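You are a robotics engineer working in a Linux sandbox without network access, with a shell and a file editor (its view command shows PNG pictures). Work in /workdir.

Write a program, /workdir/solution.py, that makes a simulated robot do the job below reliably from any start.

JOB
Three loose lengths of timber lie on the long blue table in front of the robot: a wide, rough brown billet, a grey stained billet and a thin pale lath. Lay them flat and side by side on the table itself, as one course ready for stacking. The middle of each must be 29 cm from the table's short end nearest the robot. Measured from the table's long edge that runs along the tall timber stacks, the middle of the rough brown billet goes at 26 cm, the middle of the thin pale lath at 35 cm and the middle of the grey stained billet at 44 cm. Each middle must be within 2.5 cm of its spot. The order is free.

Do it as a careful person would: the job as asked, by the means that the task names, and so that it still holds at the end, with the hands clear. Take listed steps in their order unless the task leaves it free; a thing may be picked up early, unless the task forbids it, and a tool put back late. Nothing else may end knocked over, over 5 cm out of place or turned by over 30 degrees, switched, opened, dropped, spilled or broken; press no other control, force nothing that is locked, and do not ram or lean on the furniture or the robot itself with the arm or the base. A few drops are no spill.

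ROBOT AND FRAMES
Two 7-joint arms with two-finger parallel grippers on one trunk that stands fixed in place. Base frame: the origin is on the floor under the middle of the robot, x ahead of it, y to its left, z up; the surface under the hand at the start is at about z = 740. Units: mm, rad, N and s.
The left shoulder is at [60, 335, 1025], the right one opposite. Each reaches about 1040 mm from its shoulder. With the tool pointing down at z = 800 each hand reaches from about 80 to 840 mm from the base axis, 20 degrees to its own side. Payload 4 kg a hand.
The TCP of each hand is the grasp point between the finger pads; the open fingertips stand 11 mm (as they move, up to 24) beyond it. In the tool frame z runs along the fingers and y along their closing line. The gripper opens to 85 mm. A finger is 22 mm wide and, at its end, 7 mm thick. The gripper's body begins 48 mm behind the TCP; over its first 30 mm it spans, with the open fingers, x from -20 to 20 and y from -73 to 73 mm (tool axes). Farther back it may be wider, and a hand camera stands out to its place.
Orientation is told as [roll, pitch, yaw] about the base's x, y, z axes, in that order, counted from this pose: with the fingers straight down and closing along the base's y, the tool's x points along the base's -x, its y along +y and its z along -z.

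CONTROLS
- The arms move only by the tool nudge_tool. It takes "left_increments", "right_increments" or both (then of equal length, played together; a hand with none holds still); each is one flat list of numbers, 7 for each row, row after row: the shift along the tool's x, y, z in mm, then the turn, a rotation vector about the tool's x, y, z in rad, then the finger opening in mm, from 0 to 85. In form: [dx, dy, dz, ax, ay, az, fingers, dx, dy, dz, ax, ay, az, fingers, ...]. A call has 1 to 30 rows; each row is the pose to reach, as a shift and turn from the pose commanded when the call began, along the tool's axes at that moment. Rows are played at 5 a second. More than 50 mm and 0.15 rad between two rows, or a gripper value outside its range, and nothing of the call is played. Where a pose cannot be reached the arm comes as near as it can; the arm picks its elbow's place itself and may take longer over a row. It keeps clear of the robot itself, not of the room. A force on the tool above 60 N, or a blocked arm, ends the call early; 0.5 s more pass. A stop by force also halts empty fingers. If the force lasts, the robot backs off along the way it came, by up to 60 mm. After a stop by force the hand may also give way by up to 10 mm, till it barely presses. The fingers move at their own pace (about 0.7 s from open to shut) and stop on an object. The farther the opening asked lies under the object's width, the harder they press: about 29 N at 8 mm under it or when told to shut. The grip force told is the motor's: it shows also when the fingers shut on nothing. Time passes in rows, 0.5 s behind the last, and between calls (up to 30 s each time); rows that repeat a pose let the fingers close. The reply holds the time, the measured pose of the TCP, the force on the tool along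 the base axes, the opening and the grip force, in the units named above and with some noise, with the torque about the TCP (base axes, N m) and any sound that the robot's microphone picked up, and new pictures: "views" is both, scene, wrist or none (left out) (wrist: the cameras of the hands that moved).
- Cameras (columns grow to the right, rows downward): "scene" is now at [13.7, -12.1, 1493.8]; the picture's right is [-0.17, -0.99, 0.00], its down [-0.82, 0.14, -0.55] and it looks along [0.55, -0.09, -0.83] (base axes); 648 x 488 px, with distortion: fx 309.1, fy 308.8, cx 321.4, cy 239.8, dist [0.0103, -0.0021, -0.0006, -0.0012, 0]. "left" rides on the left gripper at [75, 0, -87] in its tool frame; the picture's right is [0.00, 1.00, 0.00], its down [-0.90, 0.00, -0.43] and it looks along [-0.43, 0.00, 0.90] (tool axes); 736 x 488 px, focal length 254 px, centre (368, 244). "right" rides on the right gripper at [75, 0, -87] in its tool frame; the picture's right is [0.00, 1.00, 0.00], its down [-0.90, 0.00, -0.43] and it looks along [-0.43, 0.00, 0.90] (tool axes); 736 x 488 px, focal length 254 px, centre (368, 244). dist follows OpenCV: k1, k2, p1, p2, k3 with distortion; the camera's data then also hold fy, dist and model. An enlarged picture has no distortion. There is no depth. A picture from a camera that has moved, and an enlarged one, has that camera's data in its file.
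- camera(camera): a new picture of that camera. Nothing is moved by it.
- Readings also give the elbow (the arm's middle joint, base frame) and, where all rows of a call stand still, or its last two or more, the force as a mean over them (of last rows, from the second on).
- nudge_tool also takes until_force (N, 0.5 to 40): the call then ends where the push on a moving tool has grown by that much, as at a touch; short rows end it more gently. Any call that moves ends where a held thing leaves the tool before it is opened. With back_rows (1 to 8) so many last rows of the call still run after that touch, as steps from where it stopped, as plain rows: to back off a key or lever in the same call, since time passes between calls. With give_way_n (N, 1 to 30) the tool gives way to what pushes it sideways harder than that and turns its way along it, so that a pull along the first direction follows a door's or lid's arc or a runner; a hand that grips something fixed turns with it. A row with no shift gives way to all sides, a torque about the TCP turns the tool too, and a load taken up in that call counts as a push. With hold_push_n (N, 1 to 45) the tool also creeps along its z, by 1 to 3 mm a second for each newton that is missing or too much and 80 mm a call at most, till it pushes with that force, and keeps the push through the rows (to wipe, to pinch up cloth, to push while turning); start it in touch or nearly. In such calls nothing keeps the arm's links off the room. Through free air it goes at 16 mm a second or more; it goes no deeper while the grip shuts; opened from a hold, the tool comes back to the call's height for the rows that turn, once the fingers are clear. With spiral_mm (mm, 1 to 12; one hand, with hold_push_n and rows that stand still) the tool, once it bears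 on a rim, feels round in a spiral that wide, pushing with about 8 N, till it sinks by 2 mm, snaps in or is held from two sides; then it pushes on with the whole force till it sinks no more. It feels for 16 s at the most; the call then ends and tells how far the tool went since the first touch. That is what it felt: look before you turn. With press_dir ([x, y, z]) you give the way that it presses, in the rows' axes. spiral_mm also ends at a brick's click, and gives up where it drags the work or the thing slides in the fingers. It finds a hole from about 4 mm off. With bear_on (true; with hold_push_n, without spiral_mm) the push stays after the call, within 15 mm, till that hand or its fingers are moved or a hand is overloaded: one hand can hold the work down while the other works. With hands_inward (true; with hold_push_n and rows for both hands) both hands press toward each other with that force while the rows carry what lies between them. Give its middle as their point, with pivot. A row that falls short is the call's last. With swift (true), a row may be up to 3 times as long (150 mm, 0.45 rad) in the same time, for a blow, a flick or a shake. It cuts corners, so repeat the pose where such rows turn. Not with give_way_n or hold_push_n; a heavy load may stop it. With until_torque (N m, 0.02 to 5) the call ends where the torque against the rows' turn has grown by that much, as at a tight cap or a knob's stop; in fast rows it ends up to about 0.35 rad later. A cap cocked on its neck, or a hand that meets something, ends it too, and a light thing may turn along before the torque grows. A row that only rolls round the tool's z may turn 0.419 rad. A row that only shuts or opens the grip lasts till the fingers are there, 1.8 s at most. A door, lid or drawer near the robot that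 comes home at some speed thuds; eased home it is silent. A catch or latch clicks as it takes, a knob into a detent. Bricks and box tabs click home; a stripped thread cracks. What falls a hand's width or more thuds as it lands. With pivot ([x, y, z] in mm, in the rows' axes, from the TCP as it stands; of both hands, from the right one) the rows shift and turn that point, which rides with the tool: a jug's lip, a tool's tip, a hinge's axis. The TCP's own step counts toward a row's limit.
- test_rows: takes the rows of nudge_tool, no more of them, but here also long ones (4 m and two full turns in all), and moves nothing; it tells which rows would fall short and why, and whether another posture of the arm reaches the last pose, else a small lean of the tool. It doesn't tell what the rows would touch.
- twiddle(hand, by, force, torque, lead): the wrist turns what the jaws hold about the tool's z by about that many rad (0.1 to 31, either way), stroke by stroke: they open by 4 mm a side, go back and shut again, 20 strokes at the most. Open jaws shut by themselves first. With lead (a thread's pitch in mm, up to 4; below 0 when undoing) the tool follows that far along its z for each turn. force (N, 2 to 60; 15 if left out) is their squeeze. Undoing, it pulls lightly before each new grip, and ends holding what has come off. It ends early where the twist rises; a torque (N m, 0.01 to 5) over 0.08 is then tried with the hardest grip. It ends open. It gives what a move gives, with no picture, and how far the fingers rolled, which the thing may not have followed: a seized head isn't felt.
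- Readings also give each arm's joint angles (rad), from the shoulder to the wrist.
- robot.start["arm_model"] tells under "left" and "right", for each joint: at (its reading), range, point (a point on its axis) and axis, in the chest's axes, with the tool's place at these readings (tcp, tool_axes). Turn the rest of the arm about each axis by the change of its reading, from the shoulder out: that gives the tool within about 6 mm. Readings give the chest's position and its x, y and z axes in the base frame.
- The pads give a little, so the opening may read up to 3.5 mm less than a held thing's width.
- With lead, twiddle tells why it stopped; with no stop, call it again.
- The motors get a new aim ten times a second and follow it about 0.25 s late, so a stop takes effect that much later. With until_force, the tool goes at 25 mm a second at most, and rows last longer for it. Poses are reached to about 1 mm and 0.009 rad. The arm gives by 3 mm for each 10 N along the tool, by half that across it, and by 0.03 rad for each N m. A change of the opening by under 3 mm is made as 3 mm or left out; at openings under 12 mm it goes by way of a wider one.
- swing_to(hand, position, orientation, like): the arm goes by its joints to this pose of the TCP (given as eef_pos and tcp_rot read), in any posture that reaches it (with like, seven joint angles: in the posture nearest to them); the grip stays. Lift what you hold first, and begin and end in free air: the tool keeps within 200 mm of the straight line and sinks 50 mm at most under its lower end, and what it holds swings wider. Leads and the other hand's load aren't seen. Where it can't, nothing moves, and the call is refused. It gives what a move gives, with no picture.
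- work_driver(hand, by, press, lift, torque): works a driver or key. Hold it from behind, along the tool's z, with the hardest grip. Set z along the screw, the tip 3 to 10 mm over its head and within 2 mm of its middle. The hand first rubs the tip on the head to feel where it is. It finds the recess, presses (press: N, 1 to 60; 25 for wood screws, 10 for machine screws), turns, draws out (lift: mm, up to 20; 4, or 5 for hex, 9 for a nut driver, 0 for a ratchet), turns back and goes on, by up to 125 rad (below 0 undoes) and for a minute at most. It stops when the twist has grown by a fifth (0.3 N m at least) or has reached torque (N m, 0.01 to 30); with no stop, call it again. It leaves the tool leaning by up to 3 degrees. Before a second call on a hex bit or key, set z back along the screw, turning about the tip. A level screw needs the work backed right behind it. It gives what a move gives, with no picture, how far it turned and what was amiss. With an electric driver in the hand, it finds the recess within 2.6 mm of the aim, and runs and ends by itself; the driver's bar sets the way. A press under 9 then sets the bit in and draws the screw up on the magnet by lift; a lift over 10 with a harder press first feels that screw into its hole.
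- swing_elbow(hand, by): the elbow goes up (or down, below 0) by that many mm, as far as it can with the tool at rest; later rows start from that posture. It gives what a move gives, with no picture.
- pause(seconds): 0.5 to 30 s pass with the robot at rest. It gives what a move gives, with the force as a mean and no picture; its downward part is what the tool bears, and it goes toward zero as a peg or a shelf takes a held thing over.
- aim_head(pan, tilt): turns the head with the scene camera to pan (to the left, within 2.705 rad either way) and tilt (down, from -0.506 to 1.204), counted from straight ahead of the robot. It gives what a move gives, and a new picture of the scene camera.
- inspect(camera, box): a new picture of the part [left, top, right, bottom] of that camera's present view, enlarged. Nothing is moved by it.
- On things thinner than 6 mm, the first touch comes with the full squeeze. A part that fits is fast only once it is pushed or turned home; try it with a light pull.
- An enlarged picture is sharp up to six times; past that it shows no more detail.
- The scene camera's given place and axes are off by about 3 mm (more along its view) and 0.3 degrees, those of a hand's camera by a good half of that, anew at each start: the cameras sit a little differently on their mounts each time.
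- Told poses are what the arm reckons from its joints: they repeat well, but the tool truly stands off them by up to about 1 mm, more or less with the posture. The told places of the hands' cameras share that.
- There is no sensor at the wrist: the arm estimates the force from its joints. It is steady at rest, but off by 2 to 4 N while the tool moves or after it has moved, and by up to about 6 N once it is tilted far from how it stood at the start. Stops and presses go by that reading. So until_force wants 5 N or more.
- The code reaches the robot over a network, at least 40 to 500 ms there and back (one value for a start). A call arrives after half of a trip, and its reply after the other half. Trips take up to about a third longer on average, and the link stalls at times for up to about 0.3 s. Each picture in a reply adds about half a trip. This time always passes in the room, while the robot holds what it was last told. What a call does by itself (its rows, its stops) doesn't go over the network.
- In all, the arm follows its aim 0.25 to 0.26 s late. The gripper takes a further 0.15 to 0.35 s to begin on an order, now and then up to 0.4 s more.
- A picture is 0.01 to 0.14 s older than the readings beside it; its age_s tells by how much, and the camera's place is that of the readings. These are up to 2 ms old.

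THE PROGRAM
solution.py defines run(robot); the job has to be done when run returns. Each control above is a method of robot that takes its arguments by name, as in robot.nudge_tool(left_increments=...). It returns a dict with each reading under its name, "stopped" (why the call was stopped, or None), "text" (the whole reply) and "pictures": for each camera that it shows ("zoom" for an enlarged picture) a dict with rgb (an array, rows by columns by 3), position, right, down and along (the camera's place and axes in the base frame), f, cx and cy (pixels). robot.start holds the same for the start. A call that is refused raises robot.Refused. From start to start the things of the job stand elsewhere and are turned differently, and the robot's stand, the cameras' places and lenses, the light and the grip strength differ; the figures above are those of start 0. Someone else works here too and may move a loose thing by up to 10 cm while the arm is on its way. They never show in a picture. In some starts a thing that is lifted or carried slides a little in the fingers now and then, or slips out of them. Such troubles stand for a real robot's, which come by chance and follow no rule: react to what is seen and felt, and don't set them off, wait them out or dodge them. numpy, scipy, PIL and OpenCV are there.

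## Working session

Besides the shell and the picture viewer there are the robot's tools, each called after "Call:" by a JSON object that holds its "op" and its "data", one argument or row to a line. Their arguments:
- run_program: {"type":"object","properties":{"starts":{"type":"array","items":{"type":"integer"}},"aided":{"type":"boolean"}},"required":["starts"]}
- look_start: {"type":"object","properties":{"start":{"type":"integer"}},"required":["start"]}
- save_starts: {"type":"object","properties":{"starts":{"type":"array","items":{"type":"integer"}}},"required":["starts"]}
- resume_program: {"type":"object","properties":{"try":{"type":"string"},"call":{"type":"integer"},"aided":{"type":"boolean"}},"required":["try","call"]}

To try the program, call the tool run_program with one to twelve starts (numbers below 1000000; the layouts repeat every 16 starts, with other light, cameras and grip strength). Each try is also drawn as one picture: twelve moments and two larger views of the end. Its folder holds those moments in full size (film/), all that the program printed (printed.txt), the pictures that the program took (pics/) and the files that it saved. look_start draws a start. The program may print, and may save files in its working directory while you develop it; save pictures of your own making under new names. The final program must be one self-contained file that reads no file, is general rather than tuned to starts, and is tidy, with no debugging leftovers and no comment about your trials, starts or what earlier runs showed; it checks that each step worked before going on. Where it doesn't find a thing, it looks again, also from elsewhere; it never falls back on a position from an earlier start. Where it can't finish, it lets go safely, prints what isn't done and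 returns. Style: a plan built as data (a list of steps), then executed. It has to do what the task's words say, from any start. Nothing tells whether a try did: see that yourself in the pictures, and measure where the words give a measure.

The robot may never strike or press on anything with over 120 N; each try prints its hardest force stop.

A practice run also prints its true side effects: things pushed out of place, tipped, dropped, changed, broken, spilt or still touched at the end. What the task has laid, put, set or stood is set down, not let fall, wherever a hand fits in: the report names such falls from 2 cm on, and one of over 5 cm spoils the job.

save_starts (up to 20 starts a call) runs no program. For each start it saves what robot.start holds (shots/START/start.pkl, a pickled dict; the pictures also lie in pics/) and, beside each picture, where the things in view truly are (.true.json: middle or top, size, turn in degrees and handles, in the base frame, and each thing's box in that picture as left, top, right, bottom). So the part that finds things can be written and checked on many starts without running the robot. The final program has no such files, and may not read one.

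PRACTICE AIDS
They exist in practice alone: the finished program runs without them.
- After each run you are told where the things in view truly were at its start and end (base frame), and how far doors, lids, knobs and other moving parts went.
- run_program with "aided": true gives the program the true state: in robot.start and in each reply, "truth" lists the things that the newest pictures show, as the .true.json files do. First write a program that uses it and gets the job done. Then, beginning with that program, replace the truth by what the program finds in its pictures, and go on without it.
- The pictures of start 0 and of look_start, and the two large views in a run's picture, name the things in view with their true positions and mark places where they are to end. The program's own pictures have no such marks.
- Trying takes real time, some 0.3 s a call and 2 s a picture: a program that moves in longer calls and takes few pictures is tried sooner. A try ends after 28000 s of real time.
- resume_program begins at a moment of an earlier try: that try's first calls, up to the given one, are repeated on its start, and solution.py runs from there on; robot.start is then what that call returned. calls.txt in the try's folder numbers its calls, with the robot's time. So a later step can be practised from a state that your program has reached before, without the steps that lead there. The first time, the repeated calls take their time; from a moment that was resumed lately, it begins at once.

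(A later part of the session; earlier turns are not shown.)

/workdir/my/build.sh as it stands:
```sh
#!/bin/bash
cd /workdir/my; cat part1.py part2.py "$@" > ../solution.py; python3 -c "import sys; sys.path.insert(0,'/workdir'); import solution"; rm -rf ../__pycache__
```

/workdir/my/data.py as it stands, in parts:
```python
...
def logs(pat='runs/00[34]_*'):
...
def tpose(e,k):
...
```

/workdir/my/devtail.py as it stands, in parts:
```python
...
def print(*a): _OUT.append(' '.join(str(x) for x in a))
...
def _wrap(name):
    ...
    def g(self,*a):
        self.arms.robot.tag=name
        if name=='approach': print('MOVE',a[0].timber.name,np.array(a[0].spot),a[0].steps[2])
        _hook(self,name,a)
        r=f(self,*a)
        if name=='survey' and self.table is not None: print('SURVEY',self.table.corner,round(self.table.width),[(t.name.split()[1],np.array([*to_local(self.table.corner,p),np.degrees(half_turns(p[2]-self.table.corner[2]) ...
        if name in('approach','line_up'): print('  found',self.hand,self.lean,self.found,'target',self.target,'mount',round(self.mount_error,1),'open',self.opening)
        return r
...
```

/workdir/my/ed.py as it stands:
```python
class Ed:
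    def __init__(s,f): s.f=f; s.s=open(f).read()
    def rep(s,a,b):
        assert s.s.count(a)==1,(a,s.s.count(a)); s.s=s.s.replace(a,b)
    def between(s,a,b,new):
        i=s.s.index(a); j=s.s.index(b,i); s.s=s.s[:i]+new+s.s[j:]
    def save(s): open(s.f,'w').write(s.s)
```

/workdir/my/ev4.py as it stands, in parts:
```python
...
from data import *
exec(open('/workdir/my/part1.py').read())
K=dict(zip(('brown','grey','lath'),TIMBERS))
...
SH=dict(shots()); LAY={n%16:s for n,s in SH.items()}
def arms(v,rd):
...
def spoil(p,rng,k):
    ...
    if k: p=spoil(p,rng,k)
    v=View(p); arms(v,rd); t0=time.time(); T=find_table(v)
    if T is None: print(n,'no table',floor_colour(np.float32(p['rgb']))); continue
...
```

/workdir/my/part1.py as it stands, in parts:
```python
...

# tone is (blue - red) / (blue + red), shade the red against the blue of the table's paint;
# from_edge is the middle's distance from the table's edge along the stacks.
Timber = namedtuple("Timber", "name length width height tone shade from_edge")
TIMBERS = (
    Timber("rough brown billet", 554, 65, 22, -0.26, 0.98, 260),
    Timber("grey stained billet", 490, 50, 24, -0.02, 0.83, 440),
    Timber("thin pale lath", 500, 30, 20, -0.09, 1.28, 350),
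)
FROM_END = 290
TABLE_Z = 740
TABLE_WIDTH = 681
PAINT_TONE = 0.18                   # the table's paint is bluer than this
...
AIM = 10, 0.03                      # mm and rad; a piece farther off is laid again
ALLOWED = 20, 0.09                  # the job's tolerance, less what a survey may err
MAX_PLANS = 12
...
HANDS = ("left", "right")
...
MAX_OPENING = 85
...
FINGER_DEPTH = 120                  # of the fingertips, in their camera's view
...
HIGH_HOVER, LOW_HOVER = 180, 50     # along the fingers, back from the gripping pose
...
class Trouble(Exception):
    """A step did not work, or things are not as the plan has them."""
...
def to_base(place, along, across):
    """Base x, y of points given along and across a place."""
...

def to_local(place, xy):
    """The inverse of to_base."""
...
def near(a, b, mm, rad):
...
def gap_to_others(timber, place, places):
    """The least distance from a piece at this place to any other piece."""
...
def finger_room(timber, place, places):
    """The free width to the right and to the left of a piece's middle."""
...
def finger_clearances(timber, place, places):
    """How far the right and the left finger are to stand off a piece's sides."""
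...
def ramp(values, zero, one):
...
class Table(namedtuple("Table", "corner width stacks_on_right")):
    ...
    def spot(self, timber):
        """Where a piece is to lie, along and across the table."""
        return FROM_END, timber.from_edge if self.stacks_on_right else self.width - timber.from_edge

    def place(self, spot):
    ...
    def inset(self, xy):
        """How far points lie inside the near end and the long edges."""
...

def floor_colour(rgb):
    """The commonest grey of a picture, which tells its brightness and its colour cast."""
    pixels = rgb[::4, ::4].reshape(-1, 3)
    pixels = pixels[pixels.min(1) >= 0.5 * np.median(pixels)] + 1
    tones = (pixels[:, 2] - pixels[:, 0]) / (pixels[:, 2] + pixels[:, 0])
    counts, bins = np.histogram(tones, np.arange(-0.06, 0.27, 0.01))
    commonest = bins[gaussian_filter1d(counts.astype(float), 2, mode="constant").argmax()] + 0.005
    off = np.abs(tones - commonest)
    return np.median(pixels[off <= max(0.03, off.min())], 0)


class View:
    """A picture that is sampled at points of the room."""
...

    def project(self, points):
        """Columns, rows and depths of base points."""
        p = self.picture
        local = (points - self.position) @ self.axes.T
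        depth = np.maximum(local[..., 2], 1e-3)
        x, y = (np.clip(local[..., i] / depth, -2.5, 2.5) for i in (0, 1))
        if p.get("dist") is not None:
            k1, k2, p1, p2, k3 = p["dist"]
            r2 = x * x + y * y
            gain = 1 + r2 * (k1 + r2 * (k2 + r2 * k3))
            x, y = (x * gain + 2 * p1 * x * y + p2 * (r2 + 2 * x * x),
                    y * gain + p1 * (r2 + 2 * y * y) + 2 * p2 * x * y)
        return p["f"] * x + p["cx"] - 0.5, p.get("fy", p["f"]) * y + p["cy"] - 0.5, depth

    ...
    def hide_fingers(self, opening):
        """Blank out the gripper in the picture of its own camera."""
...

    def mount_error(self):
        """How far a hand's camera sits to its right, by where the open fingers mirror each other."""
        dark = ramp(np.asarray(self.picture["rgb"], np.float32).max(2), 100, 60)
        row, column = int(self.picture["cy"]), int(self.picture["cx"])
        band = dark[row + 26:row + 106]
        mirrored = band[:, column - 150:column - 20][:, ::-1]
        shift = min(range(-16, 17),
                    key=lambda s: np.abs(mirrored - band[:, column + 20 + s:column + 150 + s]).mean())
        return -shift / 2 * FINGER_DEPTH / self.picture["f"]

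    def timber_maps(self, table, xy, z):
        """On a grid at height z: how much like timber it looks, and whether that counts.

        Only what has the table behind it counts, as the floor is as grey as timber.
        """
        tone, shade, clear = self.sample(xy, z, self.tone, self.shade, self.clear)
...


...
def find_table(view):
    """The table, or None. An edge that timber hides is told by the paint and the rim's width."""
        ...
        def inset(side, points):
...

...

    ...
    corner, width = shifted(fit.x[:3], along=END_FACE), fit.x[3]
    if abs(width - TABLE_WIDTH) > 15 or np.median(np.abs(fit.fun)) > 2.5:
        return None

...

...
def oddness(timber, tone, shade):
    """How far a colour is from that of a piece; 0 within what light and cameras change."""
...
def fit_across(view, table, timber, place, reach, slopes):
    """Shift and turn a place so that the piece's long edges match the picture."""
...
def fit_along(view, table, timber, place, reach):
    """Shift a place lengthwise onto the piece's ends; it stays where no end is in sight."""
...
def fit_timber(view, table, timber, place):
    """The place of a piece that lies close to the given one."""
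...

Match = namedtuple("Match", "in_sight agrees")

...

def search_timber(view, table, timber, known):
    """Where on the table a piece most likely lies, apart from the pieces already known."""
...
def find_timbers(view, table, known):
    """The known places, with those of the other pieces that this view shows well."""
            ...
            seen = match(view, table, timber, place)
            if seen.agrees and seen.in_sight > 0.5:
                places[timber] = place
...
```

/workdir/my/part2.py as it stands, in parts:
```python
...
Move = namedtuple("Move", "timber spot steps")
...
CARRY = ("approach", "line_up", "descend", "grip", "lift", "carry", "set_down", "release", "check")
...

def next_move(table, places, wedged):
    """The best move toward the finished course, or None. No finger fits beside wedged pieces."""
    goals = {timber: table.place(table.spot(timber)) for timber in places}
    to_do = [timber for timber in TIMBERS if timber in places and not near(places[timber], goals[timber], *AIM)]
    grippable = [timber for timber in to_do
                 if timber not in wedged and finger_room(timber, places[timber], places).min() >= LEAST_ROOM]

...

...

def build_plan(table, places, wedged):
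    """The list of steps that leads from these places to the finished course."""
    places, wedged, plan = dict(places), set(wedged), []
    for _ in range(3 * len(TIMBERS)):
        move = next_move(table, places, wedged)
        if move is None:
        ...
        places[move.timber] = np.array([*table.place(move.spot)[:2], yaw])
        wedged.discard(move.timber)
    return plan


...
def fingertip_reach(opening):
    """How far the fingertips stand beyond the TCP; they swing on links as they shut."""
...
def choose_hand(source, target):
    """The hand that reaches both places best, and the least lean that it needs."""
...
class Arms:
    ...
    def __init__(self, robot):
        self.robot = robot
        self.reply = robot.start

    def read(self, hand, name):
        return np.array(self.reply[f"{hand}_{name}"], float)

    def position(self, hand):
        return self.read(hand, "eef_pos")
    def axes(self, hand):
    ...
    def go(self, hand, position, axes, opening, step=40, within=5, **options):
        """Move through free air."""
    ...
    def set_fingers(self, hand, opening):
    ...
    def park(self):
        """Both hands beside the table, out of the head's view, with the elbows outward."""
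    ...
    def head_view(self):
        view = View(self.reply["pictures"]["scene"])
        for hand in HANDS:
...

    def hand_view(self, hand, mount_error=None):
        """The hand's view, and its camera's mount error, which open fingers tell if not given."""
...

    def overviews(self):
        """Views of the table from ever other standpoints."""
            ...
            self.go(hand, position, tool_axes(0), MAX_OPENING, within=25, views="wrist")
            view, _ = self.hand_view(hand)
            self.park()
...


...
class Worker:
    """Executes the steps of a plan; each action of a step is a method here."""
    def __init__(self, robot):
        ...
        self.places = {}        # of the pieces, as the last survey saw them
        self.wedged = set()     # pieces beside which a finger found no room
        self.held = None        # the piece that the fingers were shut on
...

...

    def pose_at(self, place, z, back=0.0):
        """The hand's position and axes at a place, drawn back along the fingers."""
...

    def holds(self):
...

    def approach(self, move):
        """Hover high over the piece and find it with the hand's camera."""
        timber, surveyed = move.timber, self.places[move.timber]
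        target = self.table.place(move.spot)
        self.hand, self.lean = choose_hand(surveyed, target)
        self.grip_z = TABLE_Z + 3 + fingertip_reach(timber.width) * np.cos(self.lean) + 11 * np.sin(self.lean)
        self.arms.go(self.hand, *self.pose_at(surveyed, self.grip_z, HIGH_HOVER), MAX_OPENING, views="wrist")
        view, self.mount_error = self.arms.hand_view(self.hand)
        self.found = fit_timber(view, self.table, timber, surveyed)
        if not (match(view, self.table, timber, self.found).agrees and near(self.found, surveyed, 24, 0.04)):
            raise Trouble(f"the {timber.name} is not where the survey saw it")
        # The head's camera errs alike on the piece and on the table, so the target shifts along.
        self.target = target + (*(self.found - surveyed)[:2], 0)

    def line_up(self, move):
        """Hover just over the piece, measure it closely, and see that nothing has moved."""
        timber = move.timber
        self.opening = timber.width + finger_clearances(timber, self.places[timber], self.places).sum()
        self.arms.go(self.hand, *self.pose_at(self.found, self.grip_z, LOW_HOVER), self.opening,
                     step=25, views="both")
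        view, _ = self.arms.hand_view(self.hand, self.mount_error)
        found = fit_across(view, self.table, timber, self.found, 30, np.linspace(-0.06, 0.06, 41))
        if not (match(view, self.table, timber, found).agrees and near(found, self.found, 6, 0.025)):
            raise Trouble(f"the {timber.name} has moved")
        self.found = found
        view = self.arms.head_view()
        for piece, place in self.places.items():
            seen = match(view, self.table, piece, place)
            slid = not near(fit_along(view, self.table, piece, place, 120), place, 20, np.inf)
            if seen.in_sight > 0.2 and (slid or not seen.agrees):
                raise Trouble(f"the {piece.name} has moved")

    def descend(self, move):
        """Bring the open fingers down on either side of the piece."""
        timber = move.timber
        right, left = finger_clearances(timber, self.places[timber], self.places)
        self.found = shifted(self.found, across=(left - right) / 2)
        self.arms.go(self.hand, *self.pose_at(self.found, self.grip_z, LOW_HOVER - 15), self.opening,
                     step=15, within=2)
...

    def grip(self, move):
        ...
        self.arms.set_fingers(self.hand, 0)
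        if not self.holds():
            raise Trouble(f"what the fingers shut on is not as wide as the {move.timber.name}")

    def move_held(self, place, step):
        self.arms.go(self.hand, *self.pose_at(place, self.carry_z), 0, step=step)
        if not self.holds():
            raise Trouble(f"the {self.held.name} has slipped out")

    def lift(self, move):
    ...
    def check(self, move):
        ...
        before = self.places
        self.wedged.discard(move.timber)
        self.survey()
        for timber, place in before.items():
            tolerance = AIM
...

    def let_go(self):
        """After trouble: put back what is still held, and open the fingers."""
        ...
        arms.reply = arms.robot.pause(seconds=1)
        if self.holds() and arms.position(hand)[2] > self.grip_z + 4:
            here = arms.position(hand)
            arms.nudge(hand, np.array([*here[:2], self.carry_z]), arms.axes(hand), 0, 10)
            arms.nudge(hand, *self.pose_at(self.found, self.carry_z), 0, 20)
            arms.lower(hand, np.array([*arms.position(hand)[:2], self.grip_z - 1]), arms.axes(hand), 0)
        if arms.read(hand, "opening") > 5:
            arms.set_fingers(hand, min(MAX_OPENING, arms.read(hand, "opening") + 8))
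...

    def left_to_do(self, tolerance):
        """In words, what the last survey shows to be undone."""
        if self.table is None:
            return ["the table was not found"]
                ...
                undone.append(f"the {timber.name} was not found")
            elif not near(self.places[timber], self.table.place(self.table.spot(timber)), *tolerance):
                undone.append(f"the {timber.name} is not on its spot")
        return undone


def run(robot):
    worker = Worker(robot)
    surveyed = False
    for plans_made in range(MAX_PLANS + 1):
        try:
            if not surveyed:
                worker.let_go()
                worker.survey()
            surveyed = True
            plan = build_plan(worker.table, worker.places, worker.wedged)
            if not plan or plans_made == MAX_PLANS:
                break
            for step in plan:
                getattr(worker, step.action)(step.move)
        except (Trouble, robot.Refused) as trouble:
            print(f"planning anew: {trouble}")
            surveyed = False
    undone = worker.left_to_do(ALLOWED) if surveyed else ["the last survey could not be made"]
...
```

```bash
cd /workdir/my && python3 - <<'E'
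from ed import Ed
e=Ed('part1.py')
e.rep('TABLE_WIDTH = 681','TABLE_WIDTH = 683')
e.rep('if abs(width - TABLE_WIDTH) > 15 or','if abs(width - TABLE_WIDTH) > 25 or')
e.rep('''        """Where a piece is to lie, along and across the table."""
        return FROM_END, timber.from_edge if self.stacks_on_right else self.width - timber.from_edge
''','''        """Where a piece is to lie, along and across the table, at the scale that it is seen in."""
        across = timber.from_edge if self.stacks_on_right else TABLE_WIDTH - timber.from_edge
        return np.array([FROM_END, across]) * self.width / TABLE_WIDTH
''')
e.rep('-0.26, 0.98','-0.26, 0.97'); e.rep('-0.02, 0.83','-0.03, 0.82')
e.save()
E
(python3 ev4.py f 2 2 > o1.txt & python3 ev4.py f 2 3 > o2.txt; wait); grep -E 'MISS|no table|False|^table|^brown|^grey|^lath' o1.txt o2.txt | cut -c1-190
cat > ev5.py <<'E'
# hand views and line_up head views of unaided runs, against the known layout
import sys
from ev4 import *
k=float(sys.argv[1]); rng=np.random.default_rng(0)
rows={}
for n,L in logs('runs/00[5-9]_*'):
    if '1009' in n and n.startswith('006'): continue
    tr=LAY[int(n.split('start')[1])%16]
    e=[e for e in L if 'scene' in e['pictures']][0]; v=View(e['pictures']['scene']); arms(v,e['read']); T=find_table(v); P=find_timbers(v,T,{})
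    done=set()
    for e in L:
        if e['tag'] not in('approach','line_up'): continue
        rd=e['read']; h=[c for c in e['pictures'] if c!='scene'][0]; p=e['pictures'][h]
        q=min(K,key=lambda q:abs(tpose(tr,q)[1]-rd[h+'_eef_pos'][1])); t=K[q]; x=tpose(tr,q)
        if (q,e['tag']) in done or abs(x[1]-rd[h+'_eef_pos'][1])>25: continue
        done.add((q,e['tag']))
        if k: p=spoil(p,rng,k)
        v=View(p)
        if e['tag']=='approach': me=v.mount_error()
        v.position=v.position+me*v.axes[0]; v.hide_fingers(rd[h+'_opening'])
        if e['tag']=='approach': f=hi=fit_timber(v,T,t,P[t])
        else: f=fit_across(v,T,t,hi,30,np.linspace(-.06,.06,41))
        wood,counts,tone,shade=v.timber_maps(T,to_base(f,np.arange(-t.length/2+8,t.length/2-8,4)[:,None],np.linspace(-.5,.5,9)*(t.width-14)),740+t.height)
        m=counts>0; to,sh=np.median(tone[m]),np.median(shade[m])
        r=[*(f-x)[:2],np.degrees(f[2]-x[2]),np.linalg.norm((f-P[t])[:2]),np.linalg.norm((f-hi)[:2]),100*to,100*sh,100*wood[m].mean(),100*oddness(t,to,sh),me]
        rows.setdefault((e['tag'],q),[]).append(r)
print('dx dy dyaw |f-survey| |f-hi| tone shade filled odd mount')
for key,r in sorted(rows.items()):
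    r=np.array(r); print(key,len(r),'\n  mean',r.mean(0),'\n  min ',r.min(0),'\n  max ',r.max(0))
E
(python3 ev5.py 0 > o1.txt & python3 ev5.py 1.5 > o2.txt; wait); cat o1.txt o2.txt
```

```text
o1.txt:004_start18 no table [250. 253. 253.]
o1.txt:004_start20 tab [1.6 4.6] yaw 0.37 w 686 True | brown [ 8.  -1.3] -0.2 | grey [6.  0.2] 0.0 lath MISSING 0.8s
o1.txt:006_start1008 tab [-5.7  7.2] yaw -0.51 w 686 True brown MISSING | grey [ 105.  -535.2] 0.2 | lath [5.  0.3] 0.3 1.0s
o1.txt:table 32 [ -2.3   4.6  -0.1 683.9] [3.2 4.  0.2 4.5] [ -8.2  -3.4  -0.5 676.6] [  4.5  16.3   0.4 693.8]
o1.txt:brown 31 [5.2 1.4] [3.7 3.9] [10.  12.1] colour [-26.1  96.  100. ] [-33.4  82.3  99.8] [-20.3 121.2 100. ]
o1.txt:grey 32 [  4.5 -20.9] [18.7 92.4] [105.  535.2] colour [-2.5 79.3 99.7] [-5.6 73.9 98.4] [  1.5 102.5 100. ]
o1.txt:lath 31 [ 2.3 -0.6] [2.5 3.8] [8.  9.4] colour [ -9.  126.6 100. ] [-13.  103.1 100. ] [ -1.4 137.1 100. ]
o2.txt:004_start29 tab [4.4 2.9] yaw -0.16 w 684 True brown MISSING | grey [  75.  -397.8] -0.1 lath MISSING 1.1s
o2.txt:006_start1001 no table [254. 248. 254.]
o2.txt:006_start1004 no table [122. 132. 181.]
o2.txt:006_start1011 no table [ 96.  91. 106.]
o2.txt:table 30 [ -2.9   4.9  -0.1 683.8] [3.1 4.4 0.2 4.8] [ -9.4  -3.8  -0.6 673.7] [  4.4  17.4   0.3 693.9]
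o2.txt:brown 29 [5.7 1.4] [3.8 4. ] [10. 13.] colour [-25.8  96.4 100. ] [-35.   87.5  99.8] [-18.3 117.1 100. ]
o2.txt:grey 30 [  4.2 -17.7] [13.9 70.7] [ 75.  397.8] colour [-2.7 81.3 99.7] [-12.2  74.   99. ] [  1.  101.6 100. ]
o2.txt:lath 29 [ 2.6 -0.6] [2.8 3.8] [9.  9.5] colour [ -8.9 125.9 100. ] [-17.3 109.  100. ] [ -3.7 144.1 100. ]
dx dy dyaw |f-survey| |f-hi| tone shade filled odd mount
('approach', 'brown') 14 
  mean [  1.3   0.    0.1   7.6   0.  -20.   95.7 100.    3.8  -0.4] 
  min  [ -1.4  -1.3  -0.2   2.7   0.  -22.3  86.7  99.6   0.   -1.7] 
  max  [  3.9   0.8   0.3  13.1   0.  -16.4 104.5 100.   17.9   1.2]
('approach', 'grey') 14 
  mean [ -0.3  -0.5   0.1   9.2   0.   -3.1  81.8 100.    0.   -0.5] 
  min  [-5.1 -3.1 -0.2  2.2  0.  -3.7 77.5 99.9  0.  -2.6] 
  max  [  2.7   1.2   0.6  16.5   0.   -2.2  85.8 100.    0.    0.9]
('approach', 'lath') 14 
  mean [  2.3   0.1  -0.1   7.    0.   -9.  130.  100.    0.   -0.4] 
  min  [ -2.6  -0.8  -0.3   2.2   0.  -10.7 121.5 100.    0.   -2.6] 
  max  [  4.7   0.9   0.4  12.4   0.   -6.6 138.3 100.    0.    0.9]
('line_up', 'brown') 14 
  mean [  1.3   0.    0.    7.8   0.4 -21.8  95.2  99.9   7.7  -0.4] 
  min  [ -1.4  -1.8  -0.2   3.2   0.  -34.6  80.6  99.    0.   -1.7] 
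  max  [  3.9   1.2   0.3  13.    0.5 -17.3 139.5 100.   76.6   1.2]
('line_up', 'grey') 14 
  mean [ -0.3  -0.4   0.    9.2   0.6  -3.1  82.1 100.    0.   -0.5] 
  min  [-5.1 -1.6 -0.2  2.2  0.  -3.8 77.2 99.9  0.  -2.6] 
  max  [  2.7   1.6   0.5  16.1   3.   -2.1  86.2 100.    0.    0.9]
('line_up', 'lath') 14 
  mean [  2.3   0.   -0.    7.    0.4  -8.5 126.7 100.    0.   -0.4] 
  min  [ -2.6  -0.8  -0.2   2.2   0.  -10.1 118.  100.    0.   -2.6] 
  max  [  4.7   1.4   0.4  12.2   1.   -6.1 134.9 100.    0.    0.9]
dx dy dyaw |f-survey| |f-hi| tone shade filled odd mount
('approach', 'brown') 14 
  mean [  1.6   0.    0.1   7.6   0.  -20.2  98.8 100.    7.9  -0.4] 
  min  [ -1.2  -1.4  -0.2   2.7   0.  -25.2  91.1  99.9   0.   -1.7] 
  max  [  4.9   1.2   0.3  13.2   0.  -15.9 124.9 100.   27.3   0.9]
('approach', 'grey') 14 
  mean [ -0.6   0.5   0.   10.3   0.   -3.1  82.2 100.    0.    0.3] 
  min  [-5.1 -1.6 -0.3  2.2  0.  -4.3 72.  99.8  0.  -2.6] 
  max  [  2.7   6.    0.3  17.2   0.   -1.9  90.1 100.    0.    3.8]
('approach', 'lath') 14 
  mean [  2.6  -0.   -0.    6.9   0.   -8.4 128.1 100.    0.4  -0.4] 
  min  [ -2.6  -1.   -0.2   1.8   0.  -10.7 109.  100.    0.   -2.6] 
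  max  [  5.7   0.9   0.4  12.4   0.   -3.7 144.7 100.    5.    1.2]
('line_up', 'brown') 14 
  mean [  1.6  -0.1  -0.1   7.7   0.6 -21.5  97.6  99.9  34.5  -0.4] 
  min  [ -1.2  -1.8  -1.2   3.2   0.  -50.9  65.7  98.6   0.   -1.7] 
  max  [  4.9   1.3   0.3  13.    1.5  -2.8 195.3 100.  297.7   0.9]
('line_up', 'grey') 14 
  mean [-0.6  0.4 -0.  10.1  0.6 -2.6 83.3 99.9  0.   0.3] 
  min  [-5.1 -1.6 -0.3  2.2  0.  -3.6 78.2 98.7  0.  -2.6] 
  max  [  2.7   6.    0.5  16.7   2.    0.4  99.3 100.    0.7   3.8]
('line_up', 'lath') 14 
  mean [  2.6   0.1   0.    7.    0.4  -8.9 130.  100.   29.3  -0.4] 
  min  [ -2.6  -0.8  -0.2   1.8   0.  -32.9 100.2 100.    0.   -2.6] 
  max  [  5.7   2.4   0.8  12.2   2.   -0.1 239.6 100.  326.2   1.2]
```

```bash
cd /workdir/my && cat > t2.py <<'E'
from ev4 import *
D=[]
for n,L in logs('runs/00[3-9]_*'):
    k=int(n.split('start')[1])
    if k not in SH: continue
    for h in HANDS:
        a=[round(View(e['pictures'][h]).mount_error(),1) for e in L if e['tag'] in('high','approach') and h in e['pictures']]
        b=round(View(SH[k]['pictures'][h]).mount_error(),1)
        if a: D.append(np.median(a)-b); print(n,h,b,a[:4]) if abs(D[-1])>0.3 else 0
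print(np.std(D),np.abs(D).max(),len(D))
A=np.array([[View(s['pictures'][h]).mount_error() for h in HANDS] for s in SH.values()]); print(A.mean(0),A.std(0),A.min(0),A.max(0))
print({(round(s['left_opening']),round(s['right_opening']),tuple(sorted(s['pictures']))) for s in SH.values()})
E
python3 t2.py
```

```text
0.07622867446578623 0.2999999999999998 37
[ 0. -0.] [1.2 1.3] [-2.8 -3.3] [2.8 3.3]
{(85, 85, ('left', 'right', 'scene'))}
```

```bash
cd /workdir/my && python3 - <<'E'
from ed import Ed
e=Ed('part1.py')
e.between('def floor_colour','    def project(self','''def floor_colour(picture):
    """The commonest grey of a wide view, which tells a camera's brightness and colour cast."""
    pixels = cv2.blur(np.asarray(picture["rgb"], np.float32), (4, 4))[::4, ::4].reshape(-1, 3) + 1
    pixels = pixels[pixels.min(1) >= 0.5 * np.median(pixels)]
    tones = (pixels[:, 2] - pixels[:, 0]) / (pixels[:, 2] + pixels[:, 0])
    counts, bins = np.histogram(tones, np.arange(-0.06, 0.27, 0.01))
    commonest = bins[gaussian_filter1d(counts.astype(float), 2, mode="constant").argmax()] + 0.005
    off = np.abs(tones - commonest)
    return np.median(pixels[off <= max(0.03, off.min())], 0)


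def mount_error(picture):
    """How far a hand's camera sits to its right, by where the open fingers mirror each other."""
    dark = ramp(np.asarray(picture["rgb"], np.float32).max(2), 100, 60)
    row, column = int(picture["cy"]), int(picture["cx"])
    band = dark[row + 26:row + 106]
    mirrored = band[:, column - 150:column - 20][:, ::-1]
    shift = min(range(-20, 21),
                key=lambda s: np.abs(mirrored - band[:, column + 20 + s:column + 150 + s]).mean())
    return -shift / 2 * FINGER_DEPTH / picture["f"]


class View:
    """A picture, balanced so that the floor is a neutral grey, and sampled at points of the room."""

    def __init__(self, picture, floor, sideways=0.0):
        self.picture = picture
        self.axes = np.array([picture["right"], picture["down"], picture["along"]], float)
        self.position = np.asarray(picture["position"], float) + sideways * self.axes[0]
        rgb = cv2.GaussianBlur(np.asarray(picture["rgb"], np.float32), (0, 0), 0.7) / floor
        red, blue = rgb[..., 0], rgb[..., 2]
        self.tone = (blue - red) / (blue + red + 0.13)
        self.paint = np.float32((self.tone > PAINT_TONE) & (blue > 0.55))
        self.shade = red / (np.median(blue[self.paint > 0]) if self.paint.any() else np.float32(1))
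        self.clear = np.ones(red.shape, np.float32)

''')
e.between('    def mount_error(self)','    def timber_maps','')
e.between('Match = namedtuple','def search_timber','''Match = namedtuple("Match", "in_sight is_timber right_colour")


def match(view, table, timber, place):
    """The share of a piece's top that is in sight, and what that part looks like."""
    along = np.arange(-timber.length / 2 + 8, timber.length / 2 - 8, 4)[:, None]
    across = np.linspace(-0.5, 0.5, 9) * (timber.width - 14)
    wood, counts, tone, shade = view.timber_maps(table, to_base(place, along, across), TABLE_Z + timber.height)
    seen = counts > 0
    if not seen.any():
        return Match(0.0, False, False)
    odd = oddness(timber, np.median(tone[seen]), np.median(shade[seen]))
    return Match(seen.mean(), wood[seen].mean() > 0.85, odd < 0.3)


''')
e.rep('if seen.agrees and seen.in_sight > 0.5:','if seen.in_sight > 0.5 and seen.is_timber and seen.right_colour:')
e.rep('''# tone is (blue - red) / (blue + red), shade the red against the blue of the table's paint;
# from_edge is the middle's distance from the table's edge along the stacks.''','''# tone is (blue - red) / (blue + red), 0 for the floor; shade is the red against the blue of
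# the table's paint; from_edge is the middle's distance from the table's edge along the stacks.''')
e.save()

e=Ed('part2.py')
e.rep('''        self.reply = robot.start

''','''        self.reply = robot.start
        pictures = robot.start["pictures"]
        self.floor_colours = {camera: floor_colour(picture) for camera, picture in pictures.items()}
        self.mount_errors = {hand: mount_error(pictures[hand]) for hand in HANDS}

''')
e.rep('View(self.reply["pictures"]["scene"])','View(self.reply["pictures"]["scene"], self.floor_colours["scene"])')
e.between('    def hand_view(self','    def overviews','''    def hand_view(self, hand):
        view = View(self.reply["pictures"][hand], self.floor_colours[hand], self.mount_errors[hand])
        view.hide_fingers(float(self.read(hand, "opening")))
        return view

''')
e.rep('view, _ = self.hand_view(hand)','view = self.hand_view(hand)')
e.between('        self.wedged = set()','    def pose_at','''        self.surveyed = False   # no move has been begun since that survey
        self.unchanged = False  # that survey saw the same as the one before it
        self.wedged = set()     # pieces beside which a finger found no room
        self.held = None        # the piece that the fingers were shut on
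        self.hand = None        # this and what follows belong to the move in hand
        self.lean = self.found = self.target = self.opening = self.grip_z = self.carry_z = None

    def survey(self):
        """Clear the view, then find the table and every piece anew."""
        self.arms.park()
        before, self.places = self.places, {}
        for view in self.arms.overviews():
            if not self.places:
                self.table = find_table(view) or self.table
            if self.table is not None:
                self.places = find_timbers(view, self.table, self.places)
            if len(self.places) == len(TIMBERS):
                break
        self.surveyed = True
        self.unchanged = (before.keys() == self.places.keys()
                          and all(near(before[timber], self.places[timber], 6, 0.02) for timber in before))

    def suspect(self, timber):
        """A piece seems to have been moved: survey anew, unless that has just proved it false."""
        if not self.unchanged:
            raise Trouble(f"the {timber.name} is not where the survey saw it")

''')
e.between('    def approach(self','    def descend(self','''    def approach(self, move):
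        """Hover high over the piece and find it with the hand's camera."""
        timber, surveyed = move.timber, self.places[move.timber]
        self.surveyed = False
        self.target = self.table.place(move.spot)
        self.hand, self.lean = choose_hand(surveyed, self.target)
        self.grip_z = TABLE_Z + 3 + fingertip_reach(timber.width) * np.cos(self.lean) + 11 * np.sin(self.lean)
        self.arms.go(self.hand, *self.pose_at(surveyed, self.grip_z, HIGH_HOVER), MAX_OPENING, views="wrist")
        view = self.arms.hand_view(self.hand)
        self.found = fit_timber(view, self.table, timber, surveyed)
        if not match(view, self.table, timber, self.found).is_timber:
            raise Trouble(f"the {timber.name} is not under the hand")
        if near(self.found, surveyed, 24, 0.04):
            # The head's camera errs alike on the piece and on the table, so the target shifts along.
            self.target[:2] += (self.found - surveyed)[:2]
        else:
            self.suspect(timber)

    def line_up(self, move):
        """Hover just over the piece, measure it closely, and see that nothing has moved."""
        timber = move.timber
        self.opening = timber.width + finger_clearances(timber, self.places[timber], self.places).sum()
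        self.arms.go(self.hand, *self.pose_at(self.found, self.grip_z, LOW_HOVER), self.opening,
                     step=25, views="both")
        view = self.arms.hand_view(self.hand)
        found = fit_across(view, self.table, timber, self.found, 30, np.linspace(-0.06, 0.06, 41))
        if match(view, self.table, timber, found).is_timber and near(found, self.found, 6, 0.025):
            self.found = found
        else:
            self.suspect(timber)
        view = self.arms.head_view()
        for piece, place in self.places.items():
            seen = match(view, self.table, piece, place)
            slid = not near(fit_along(view, self.table, piece, place, 120), place, 20, np.inf)
            if seen.in_sight > 0.2 and (slid or not seen.is_timber):
                self.suspect(piece)

''')
i=e.s.index('def run(robot)')
e.s=e.s[:i]+'''def run(robot):
    worker = Worker(robot)
    for plans_left in range(MAX_PLANS, -1, -1):
        try:
            if not worker.surveyed:
                worker.let_go()
                worker.survey()
            plan = build_plan(worker.table, worker.places, worker.wedged)
            if not plan or not plans_left:
                break
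            for step in plan:
                getattr(worker, step.action)(step.move)
        except (Trouble, robot.Refused) as trouble:
            print(f"planning anew: {trouble}")
    undone = worker.left_to_do()
    print("not done: " + "; ".join(undone) if undone else "done: the three pieces lie on their spots")
'''
e.rep('''    def left_to_do(self, tolerance):
        """In words, what the last survey shows to be undone."""
''','''    def left_to_do(self):
        """In words, what the last survey shows to be undone."""
        if not self.surveyed:
            return ["the hands could not be moved clear to check the course"]
''')
e.rep('self.table.spot(timber)), *tolerance):\n                undone','self.table.spot(timber)), *ALLOWED):\n                undone')
e.save()
e=Ed('devtail.py'); e.rep(",'mount',round(self.mount_error,1)",""); e.save()
E
sed -i 's/v=View(p); arms(v,rd)/v=View(p,floor_colour(p)); arms(v,rd)/; s/floor_colour(np.float32(p\[.rgb.\]))/floor_colour(p)/' ev4.py
./build.sh devtail.py && sed -n '/^class Worker/,$p' part2.py | head -20
```

```text
class Worker:
    """Executes the steps of a plan; each action of a step is a method here."""

    def __init__(self, robot):
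        self.arms = Arms(robot)
        self.table = None
        self.places = {}        # of the pieces, as the last survey saw them
        self.surveyed = False   # no move has been begun since that survey
        self.unchanged = False  # that survey saw the same as the one before it
        self.wedged = set()     # pieces beside which a finger found no room
        self.held = None        # the piece that the fingers were shut on
        self.hand = None        # this and what follows belong to the move in hand
        self.lean = self.found = self.target = self.opening = self.grip_z = self.carry_z = None

    def survey(self):
        """Clear the view, then find the table and every piece anew."""
        self.arms.park()
        before, self.places = self.places, {}
        for view in self.arms.overviews():
            if not self.places:
```

```bash
cd /workdir/my && cat > stress.py <<'E'


# ---- development stress tests
_S={}
def _before(p):
    rng=np.random.default_rng(int(np.asarray(p.start['pictures']['scene']['rgb']).sum()))
    _S.update(rng=rng,busy=False,count={},events=_events(rng))
    print('the events:',_S['events'])
def _events(rng):
    return {(str(rng.choice(['approach','line_up','descend'])),int(rng.integers(1,4))):'displace',
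            (str(rng.choice(['carry','set_down'])),int(rng.integers(1,4))):'slip'}
def _random_place(w,t,rng,turn=0.5,least=14):
    for _ in range(2000):
        a=rng.uniform(0,2*np.pi); d=rng.uniform(30,100)
        q=w.places[t]+(d*np.cos(a),d*np.sin(a),rng.uniform(-turn,turn)*rng.integers(0,2))
        al,ac=to_local(w.table.corner,q)
        if w.table.inset(q)>35 and al>130 and gap_to_others(t,q,w.places)>3 and finger_room(t,q,w.places).min()>least: return q
def _displace(w,t,rng):
    a=w.arms; back=None
    if not w.surveyed: back=(w.hand,a.position(w.hand),a.axes(w.hand),float(min(85,a.read(w.hand,'opening'))))
    h=Worker.__new__(Worker); h.__dict__.update(w.__dict__); h.wedged=set(); h.survey()
    q=_random_place(h,t,rng); print('the test displaces',t.name,h.places[t],'to',q)
    if q is not None:
        m=Move(t,np.array(to_local(h.table.corner,q)),CARRY)
        for act in CARRY[:-1]:
            getattr(h,act)(m)
            if act=='approach': h.target[2]=q[2]
    a.park()
    if back:
        a.go(back[0],np.array([*back[1][:2],940]),back[2],back[3]); a.go(back[0],back[1],back[2],back[3])
def _hook(w,name,a):
    if _S['busy']: return
    n=_S['count'][name]=_S['count'].get(name,0)+1
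    ev=_S['events'].get((name,n)); _S['busy']=True
    try:
        if ev=='displace': _displace(w,a[0].timber,_S['rng'])
        if ev=='slip':
            print('the test drops',a[0].timber.name)
            if name=='carry':
                s=_S['rng'].uniform(0,0.7); w.arms.go(w.hand,*w.pose_at(w.found+s*(w.target-w.found),w.carry_z),0,step=25)
            w.arms.set_fingers(w.hand,a[0].timber.width+8)
    finally:
        _S['busy']=False; w.arms.robot.tag=name
    if ev: print('the test event is over')
E
./build.sh devtail.py stress.py; cat > score.py <<'E'
import re,sys
t=sys.stdin.read()
for m in re.finditer(r'start (\d+):.*?at the end \(base frame, mm\): (.*?)\n',t,re.S):
    print(m.group(1),m.group(2))
E
```

```text
(no output)
```

Call:
{"op": "run_program", "data": {
  "starts": [1009,1101,1102,1103,1104,1105]
}}

```text
start 1009: the program ran to its end; ended at 149 s after 78 calls; force stops 0; side effects: none; picture: runs/011_start1009/film.png
truly, at the start (base frame, mm): rough dark billet middle [451.0, -235.0, 751.0], turned 90.0 degrees; far table top top [420.0, 20.0, 740.0], turned 90.0 degrees; sticker lath middle [444.0, 192.0, 750.0], turned 90.0 degrees; stained billet middle [486.0, 328.0, 752.0], turned 90.0 degrees
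truly, at the end (base frame, mm): rough dark billet middle [541.0, -66.0, 751.0], turned 90.0 degrees; far table top top [420.0, 20.0, 740.0], turned 90.0 degrees; sticker lath middle [538.0, 25.0, 750.0], turned 90.0 degrees; stained billet middle [541.0, 119.0, 752.0], turned 89.0 degrees
the events: {('line_up', 3): 'displace', ('carry', 1): 'slip'}
the test drops rough brown billet
the test event is over
planning anew: the rough brown billet has slipped out
the test displaces thin pale lath [442.29 191.09  -0.  ] to [396.88 104.72  -0.  ]
the test event is over
planning anew: the thin pale lath is not where the survey saw it
done: the three pieces lie on their spots

start 1101: the program ran to its end; ended at 137 s after 67 calls; force stops 0; side effects: sticker lath was let fall 3 cm into its place; picture: runs/011_start1101/film.png
truly, at the start (base frame, mm): rough dark billet middle [471.0, -146.0, 751.0], turned 90.0 degrees; far table top top [420.0, -30.0, 740.0], turned 90.0 degrees; sticker lath middle [494.0, 204.0, 750.0], turned 90.0 degrees; stained billet middle [429.0, 260.0, 752.0], turned 90.0 degrees
truly, at the end (base frame, mm): rough dark billet middle [535.0, -116.0, 751.0], turned 90.0 degrees; far table top top [420.0, -30.0, 740.0], turned 90.0 degrees; sticker lath middle [538.0, -25.0, 750.0], turned 90.0 degrees; stained billet middle [543.0, 68.0, 752.0], turned 90.0 degrees
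the events: {('line_up', 2): 'displace', ('set_down', 2): 'slip'}
the test displaces thin pale lath [499.   196.54  -0.  ] to [474.54 133.94  -0.  ]
the test event is over
planning anew: the thin pale lath is not where the survey saw it
the test drops thin pale lath
the test event is over
planning anew: the thin pale lath has slipped out
done: the three pieces lie on their spots

start 1102: the program ran to its end; ended at 154 s after 61 calls; force stops 0; side effects: rough dark billet was let fall 3 cm into its place; picture: runs/011_start1102/film.png
truly, at the start (base frame, mm): rough dark billet middle [605.0, -214.0, 751.0], turned 90.0 degrees; far table top top [470.0, 20.0, 740.0], turned 90.0 degrees; sticker lath middle [586.0, 235.0, 750.0], turned 90.0 degrees; stained billet middle [485.0, 312.0, 752.0], turned 90.0 degrees
truly, at the end (base frame, mm): rough dark billet middle [583.0, -62.0, 751.0], turned 90.0 degrees; far table top top [470.0, 20.0, 740.0], turned 90.0 degrees; sticker lath middle [587.0, 25.0, 750.0], turned 90.0 degrees; stained billet middle [589.0, 120.0, 752.0], turned 90.0 degrees
the events: {('approach', 3): 'displace', ('set_down', 1): 'slip'}
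the test drops rough brown billet
the test event is over
planning anew: the rough brown billet has slipped out
the test displaces grey stained billet [487.59 305.35   0.  ] to [517.96 315.84   0.  ]
the test event is over
planning anew: the grey stained billet is not where the survey saw it
done: the three pieces lie on their spots

start 1103: the program ran to its end; ended at 120 s after 60 calls; force stops 0; side effects: sticker lath was let fall 4 cm into its place; picture: runs/011_start1103/film.png
truly, at the start (base frame, mm): rough dark billet middle [526.0, -323.0, 751.0], turned 90.0 degrees; far table top top [420.0, -30.0, 740.0], turned 90.0 degrees; sticker lath middle [567.0, 113.0, 750.0], turned 90.0 degrees; stained billet middle [431.0, 267.0, 752.0], turned 90.0 degrees
truly, at the end (base frame, mm): rough dark billet middle [537.0, -118.0, 751.0], turned 90.0 degrees; far table top top [420.0, -30.0, 740.0], turned 90.0 degrees; sticker lath middle [538.0, -26.0, 750.0], turned 90.0 degrees; stained billet middle [532.0, 68.0, 752.0], turned 90.0 degrees
the events: {('approach', 3): 'displace', ('set_down', 2): 'slip'}
the test drops thin pale lath
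the test event is over
planning anew: the thin pale lath has slipped out
the test displaces grey stained billet [424.37 263.16  -0.  ] to [492.11 214.73  -0.  ]
the test event is over
planning anew: the grey stained billet is not where the survey saw it
done: the three pieces lie on their spots

start 1104: the program ran to its end; ended at 165 s after 72 calls; force stops 0; side effects: none; picture: runs/011_start1104/film.png
truly, at the start (base frame, mm): rough dark billet middle [566.0, -313.0, 751.0], turned 90.0 degrees; far table top top [420.0, -80.0, 740.0], turned 90.0 degrees; sticker lath middle [559.0, 114.0, 750.0], turned 90.0 degrees; stained billet middle [490.0, 229.0, 752.0], turned 90.0 degrees
truly, at the end (base frame, mm): rough dark billet middle [532.0, -164.0, 751.0], turned 90.0 degrees; far table top top [420.0, -80.0, 740.0], turned 90.0 degrees; sticker lath middle [537.0, -73.0, 750.0], turned 90.0 degrees; stained billet middle [541.0, 19.0, 752.0], turned 90.0 degrees
the events: {('approach', 3): 'displace', ('carry', 2): 'slip'}
the test drops thin pale lath
the test event is over
planning anew: the thin pale lath has slipped out
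the test displaces thin pale lath [548.49  41.36   0.01] to [597.5   39.34   0.01]
the test event is over
planning anew: the thin pale lath is not where the survey saw it
done: the three pieces lie on their spots

start 1105: the program ran to its end; ended at 157 s after 78 calls; force stops 0; side effects: none; picture: runs/011_start1105/film.png
truly, at the start (base frame, mm): rough dark billet middle [451.0, -235.0, 751.0], turned 90.0 degrees; far table top top [420.0, 20.0, 740.0], turned 90.0 degrees; sticker lath middle [444.0, 192.0, 750.0], turned 90.0 degrees; stained billet middle [486.0, 328.0, 752.0], turned 90.0 degrees
truly, at the end (base frame, mm): rough dark billet middle [529.0, -66.0, 751.0], turned 90.0 degrees; far table top top [420.0, 20.0, 740.0], turned 90.0 degrees; sticker lath middle [537.0, 27.0, 750.0], turned 90.0 degrees; stained billet middle [543.0, 119.0, 752.0], turned 90.0 degrees
the events: {('line_up', 1): 'displace', ('carry', 2): 'slip'}
the test displaces rough brown billet [ 454.06 -239.63   -0.  ] to [ 528.73 -255.53   -0.38]
the test event is over
planning anew: the rough brown billet is not where the survey saw it
the test drops thin pale lath
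the test event is over
planning anew: the thin pale lath has slipped out
done: the three pieces lie on their spots
```

```bash
cd /workdir/my && python3 - <<'E'
from ed import Ed
e=Ed('part2.py')
e.rep('''def next_move(table, places, wedged):
    """The best move toward the finished course, or None. No finger fits beside wedged pieces."""
    goals = {timber: table.place(table.spot(timber)) for timber in places}
    to_do = [timber for timber in TIMBERS if timber in places and not near(places[timber], goals[timber], *AIM)]
''','''def next_move(table, places, wedged, dropped):
    """The best move toward the finished course, or None.

    No finger fits beside wedged pieces; dropped ones are set down anew wherever they fell.
    """
    goals = {timber: table.place(table.spot(timber)) for timber in places}
    to_do = [timber for timber in TIMBERS if timber in places
             and (timber in dropped or not near(places[timber], goals[timber], *AIM))]
''')
e.rep('def build_plan(table, places, wedged):','def build_plan(table, places, wedged, dropped):')
e.rep('places, wedged, plan = dict(places), set(wedged), []','places, wedged, dropped, plan = dict(places), set(wedged), set(dropped), []')
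e.rep('move = next_move(table, places, wedged)','move = next_move(table, places, wedged, dropped)')
e.rep('''        wedged.discard(move.timber)
    return plan''','''        wedged.discard(move.timber)
        dropped.discard(move.timber)
    return plan''')
e.rep('''        self.held = None        # the piece''','''        self.dropped = set()    # pieces that slipped out of the fingers
        self.held = None        # the piece''')
e.rep('''    def move_held(self, place, step):
        self.arms.go(self.hand, *self.pose_at(place, self.carry_z), 0, step=step)
        if not self.holds():
            raise Trouble(f"the {self.held.name} has slipped out")
''','''    def check_hold(self):
        if not self.holds():
            self.dropped.add(self.held)
            raise Trouble(f"the {self.held.name} has slipped out")

    def move_held(self, place, step):
        self.arms.go(self.hand, *self.pose_at(place, self.carry_z), 0, step=step)
        self.check_hold()
''')
e.rep('''        if not self.holds():
            raise Trouble(f"the {move.timber.name} has slipped out")
''','''        self.check_hold()
''')
e.rep('''        if self.holds() and arms.position(hand)[2] > self.grip_z + 4:
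            here = arms.position(hand)
''','''        here = arms.position(hand)
        if not self.holds():
            self.dropped.add(self.held)
        elif here[2] > self.grip_z + 4:
''')
e.rep('''            self.dropped.add(self.held)
            raise Trouble(f"the {self.held.name} has slipped out")''','''            raise Trouble(f"the {self.held.name} has slipped out")''')
e.rep('''        self.wedged.discard(move.timber)
''','''        self.wedged.discard(move.timber)
        self.dropped.discard(move.timber)
''')
e.rep('worker.places, worker.wedged)','worker.places, worker.wedged, worker.dropped)')
e.save()
E
cat > stress2.py <<'E'
def _events(rng):
    return {('descend',int(rng.integers(1,4))):'displace',('set_down',int(rng.integers(1,4))):'slip'}
E
./build.sh devtail.py stress.py stress2.py
```

```text
(no output)
```

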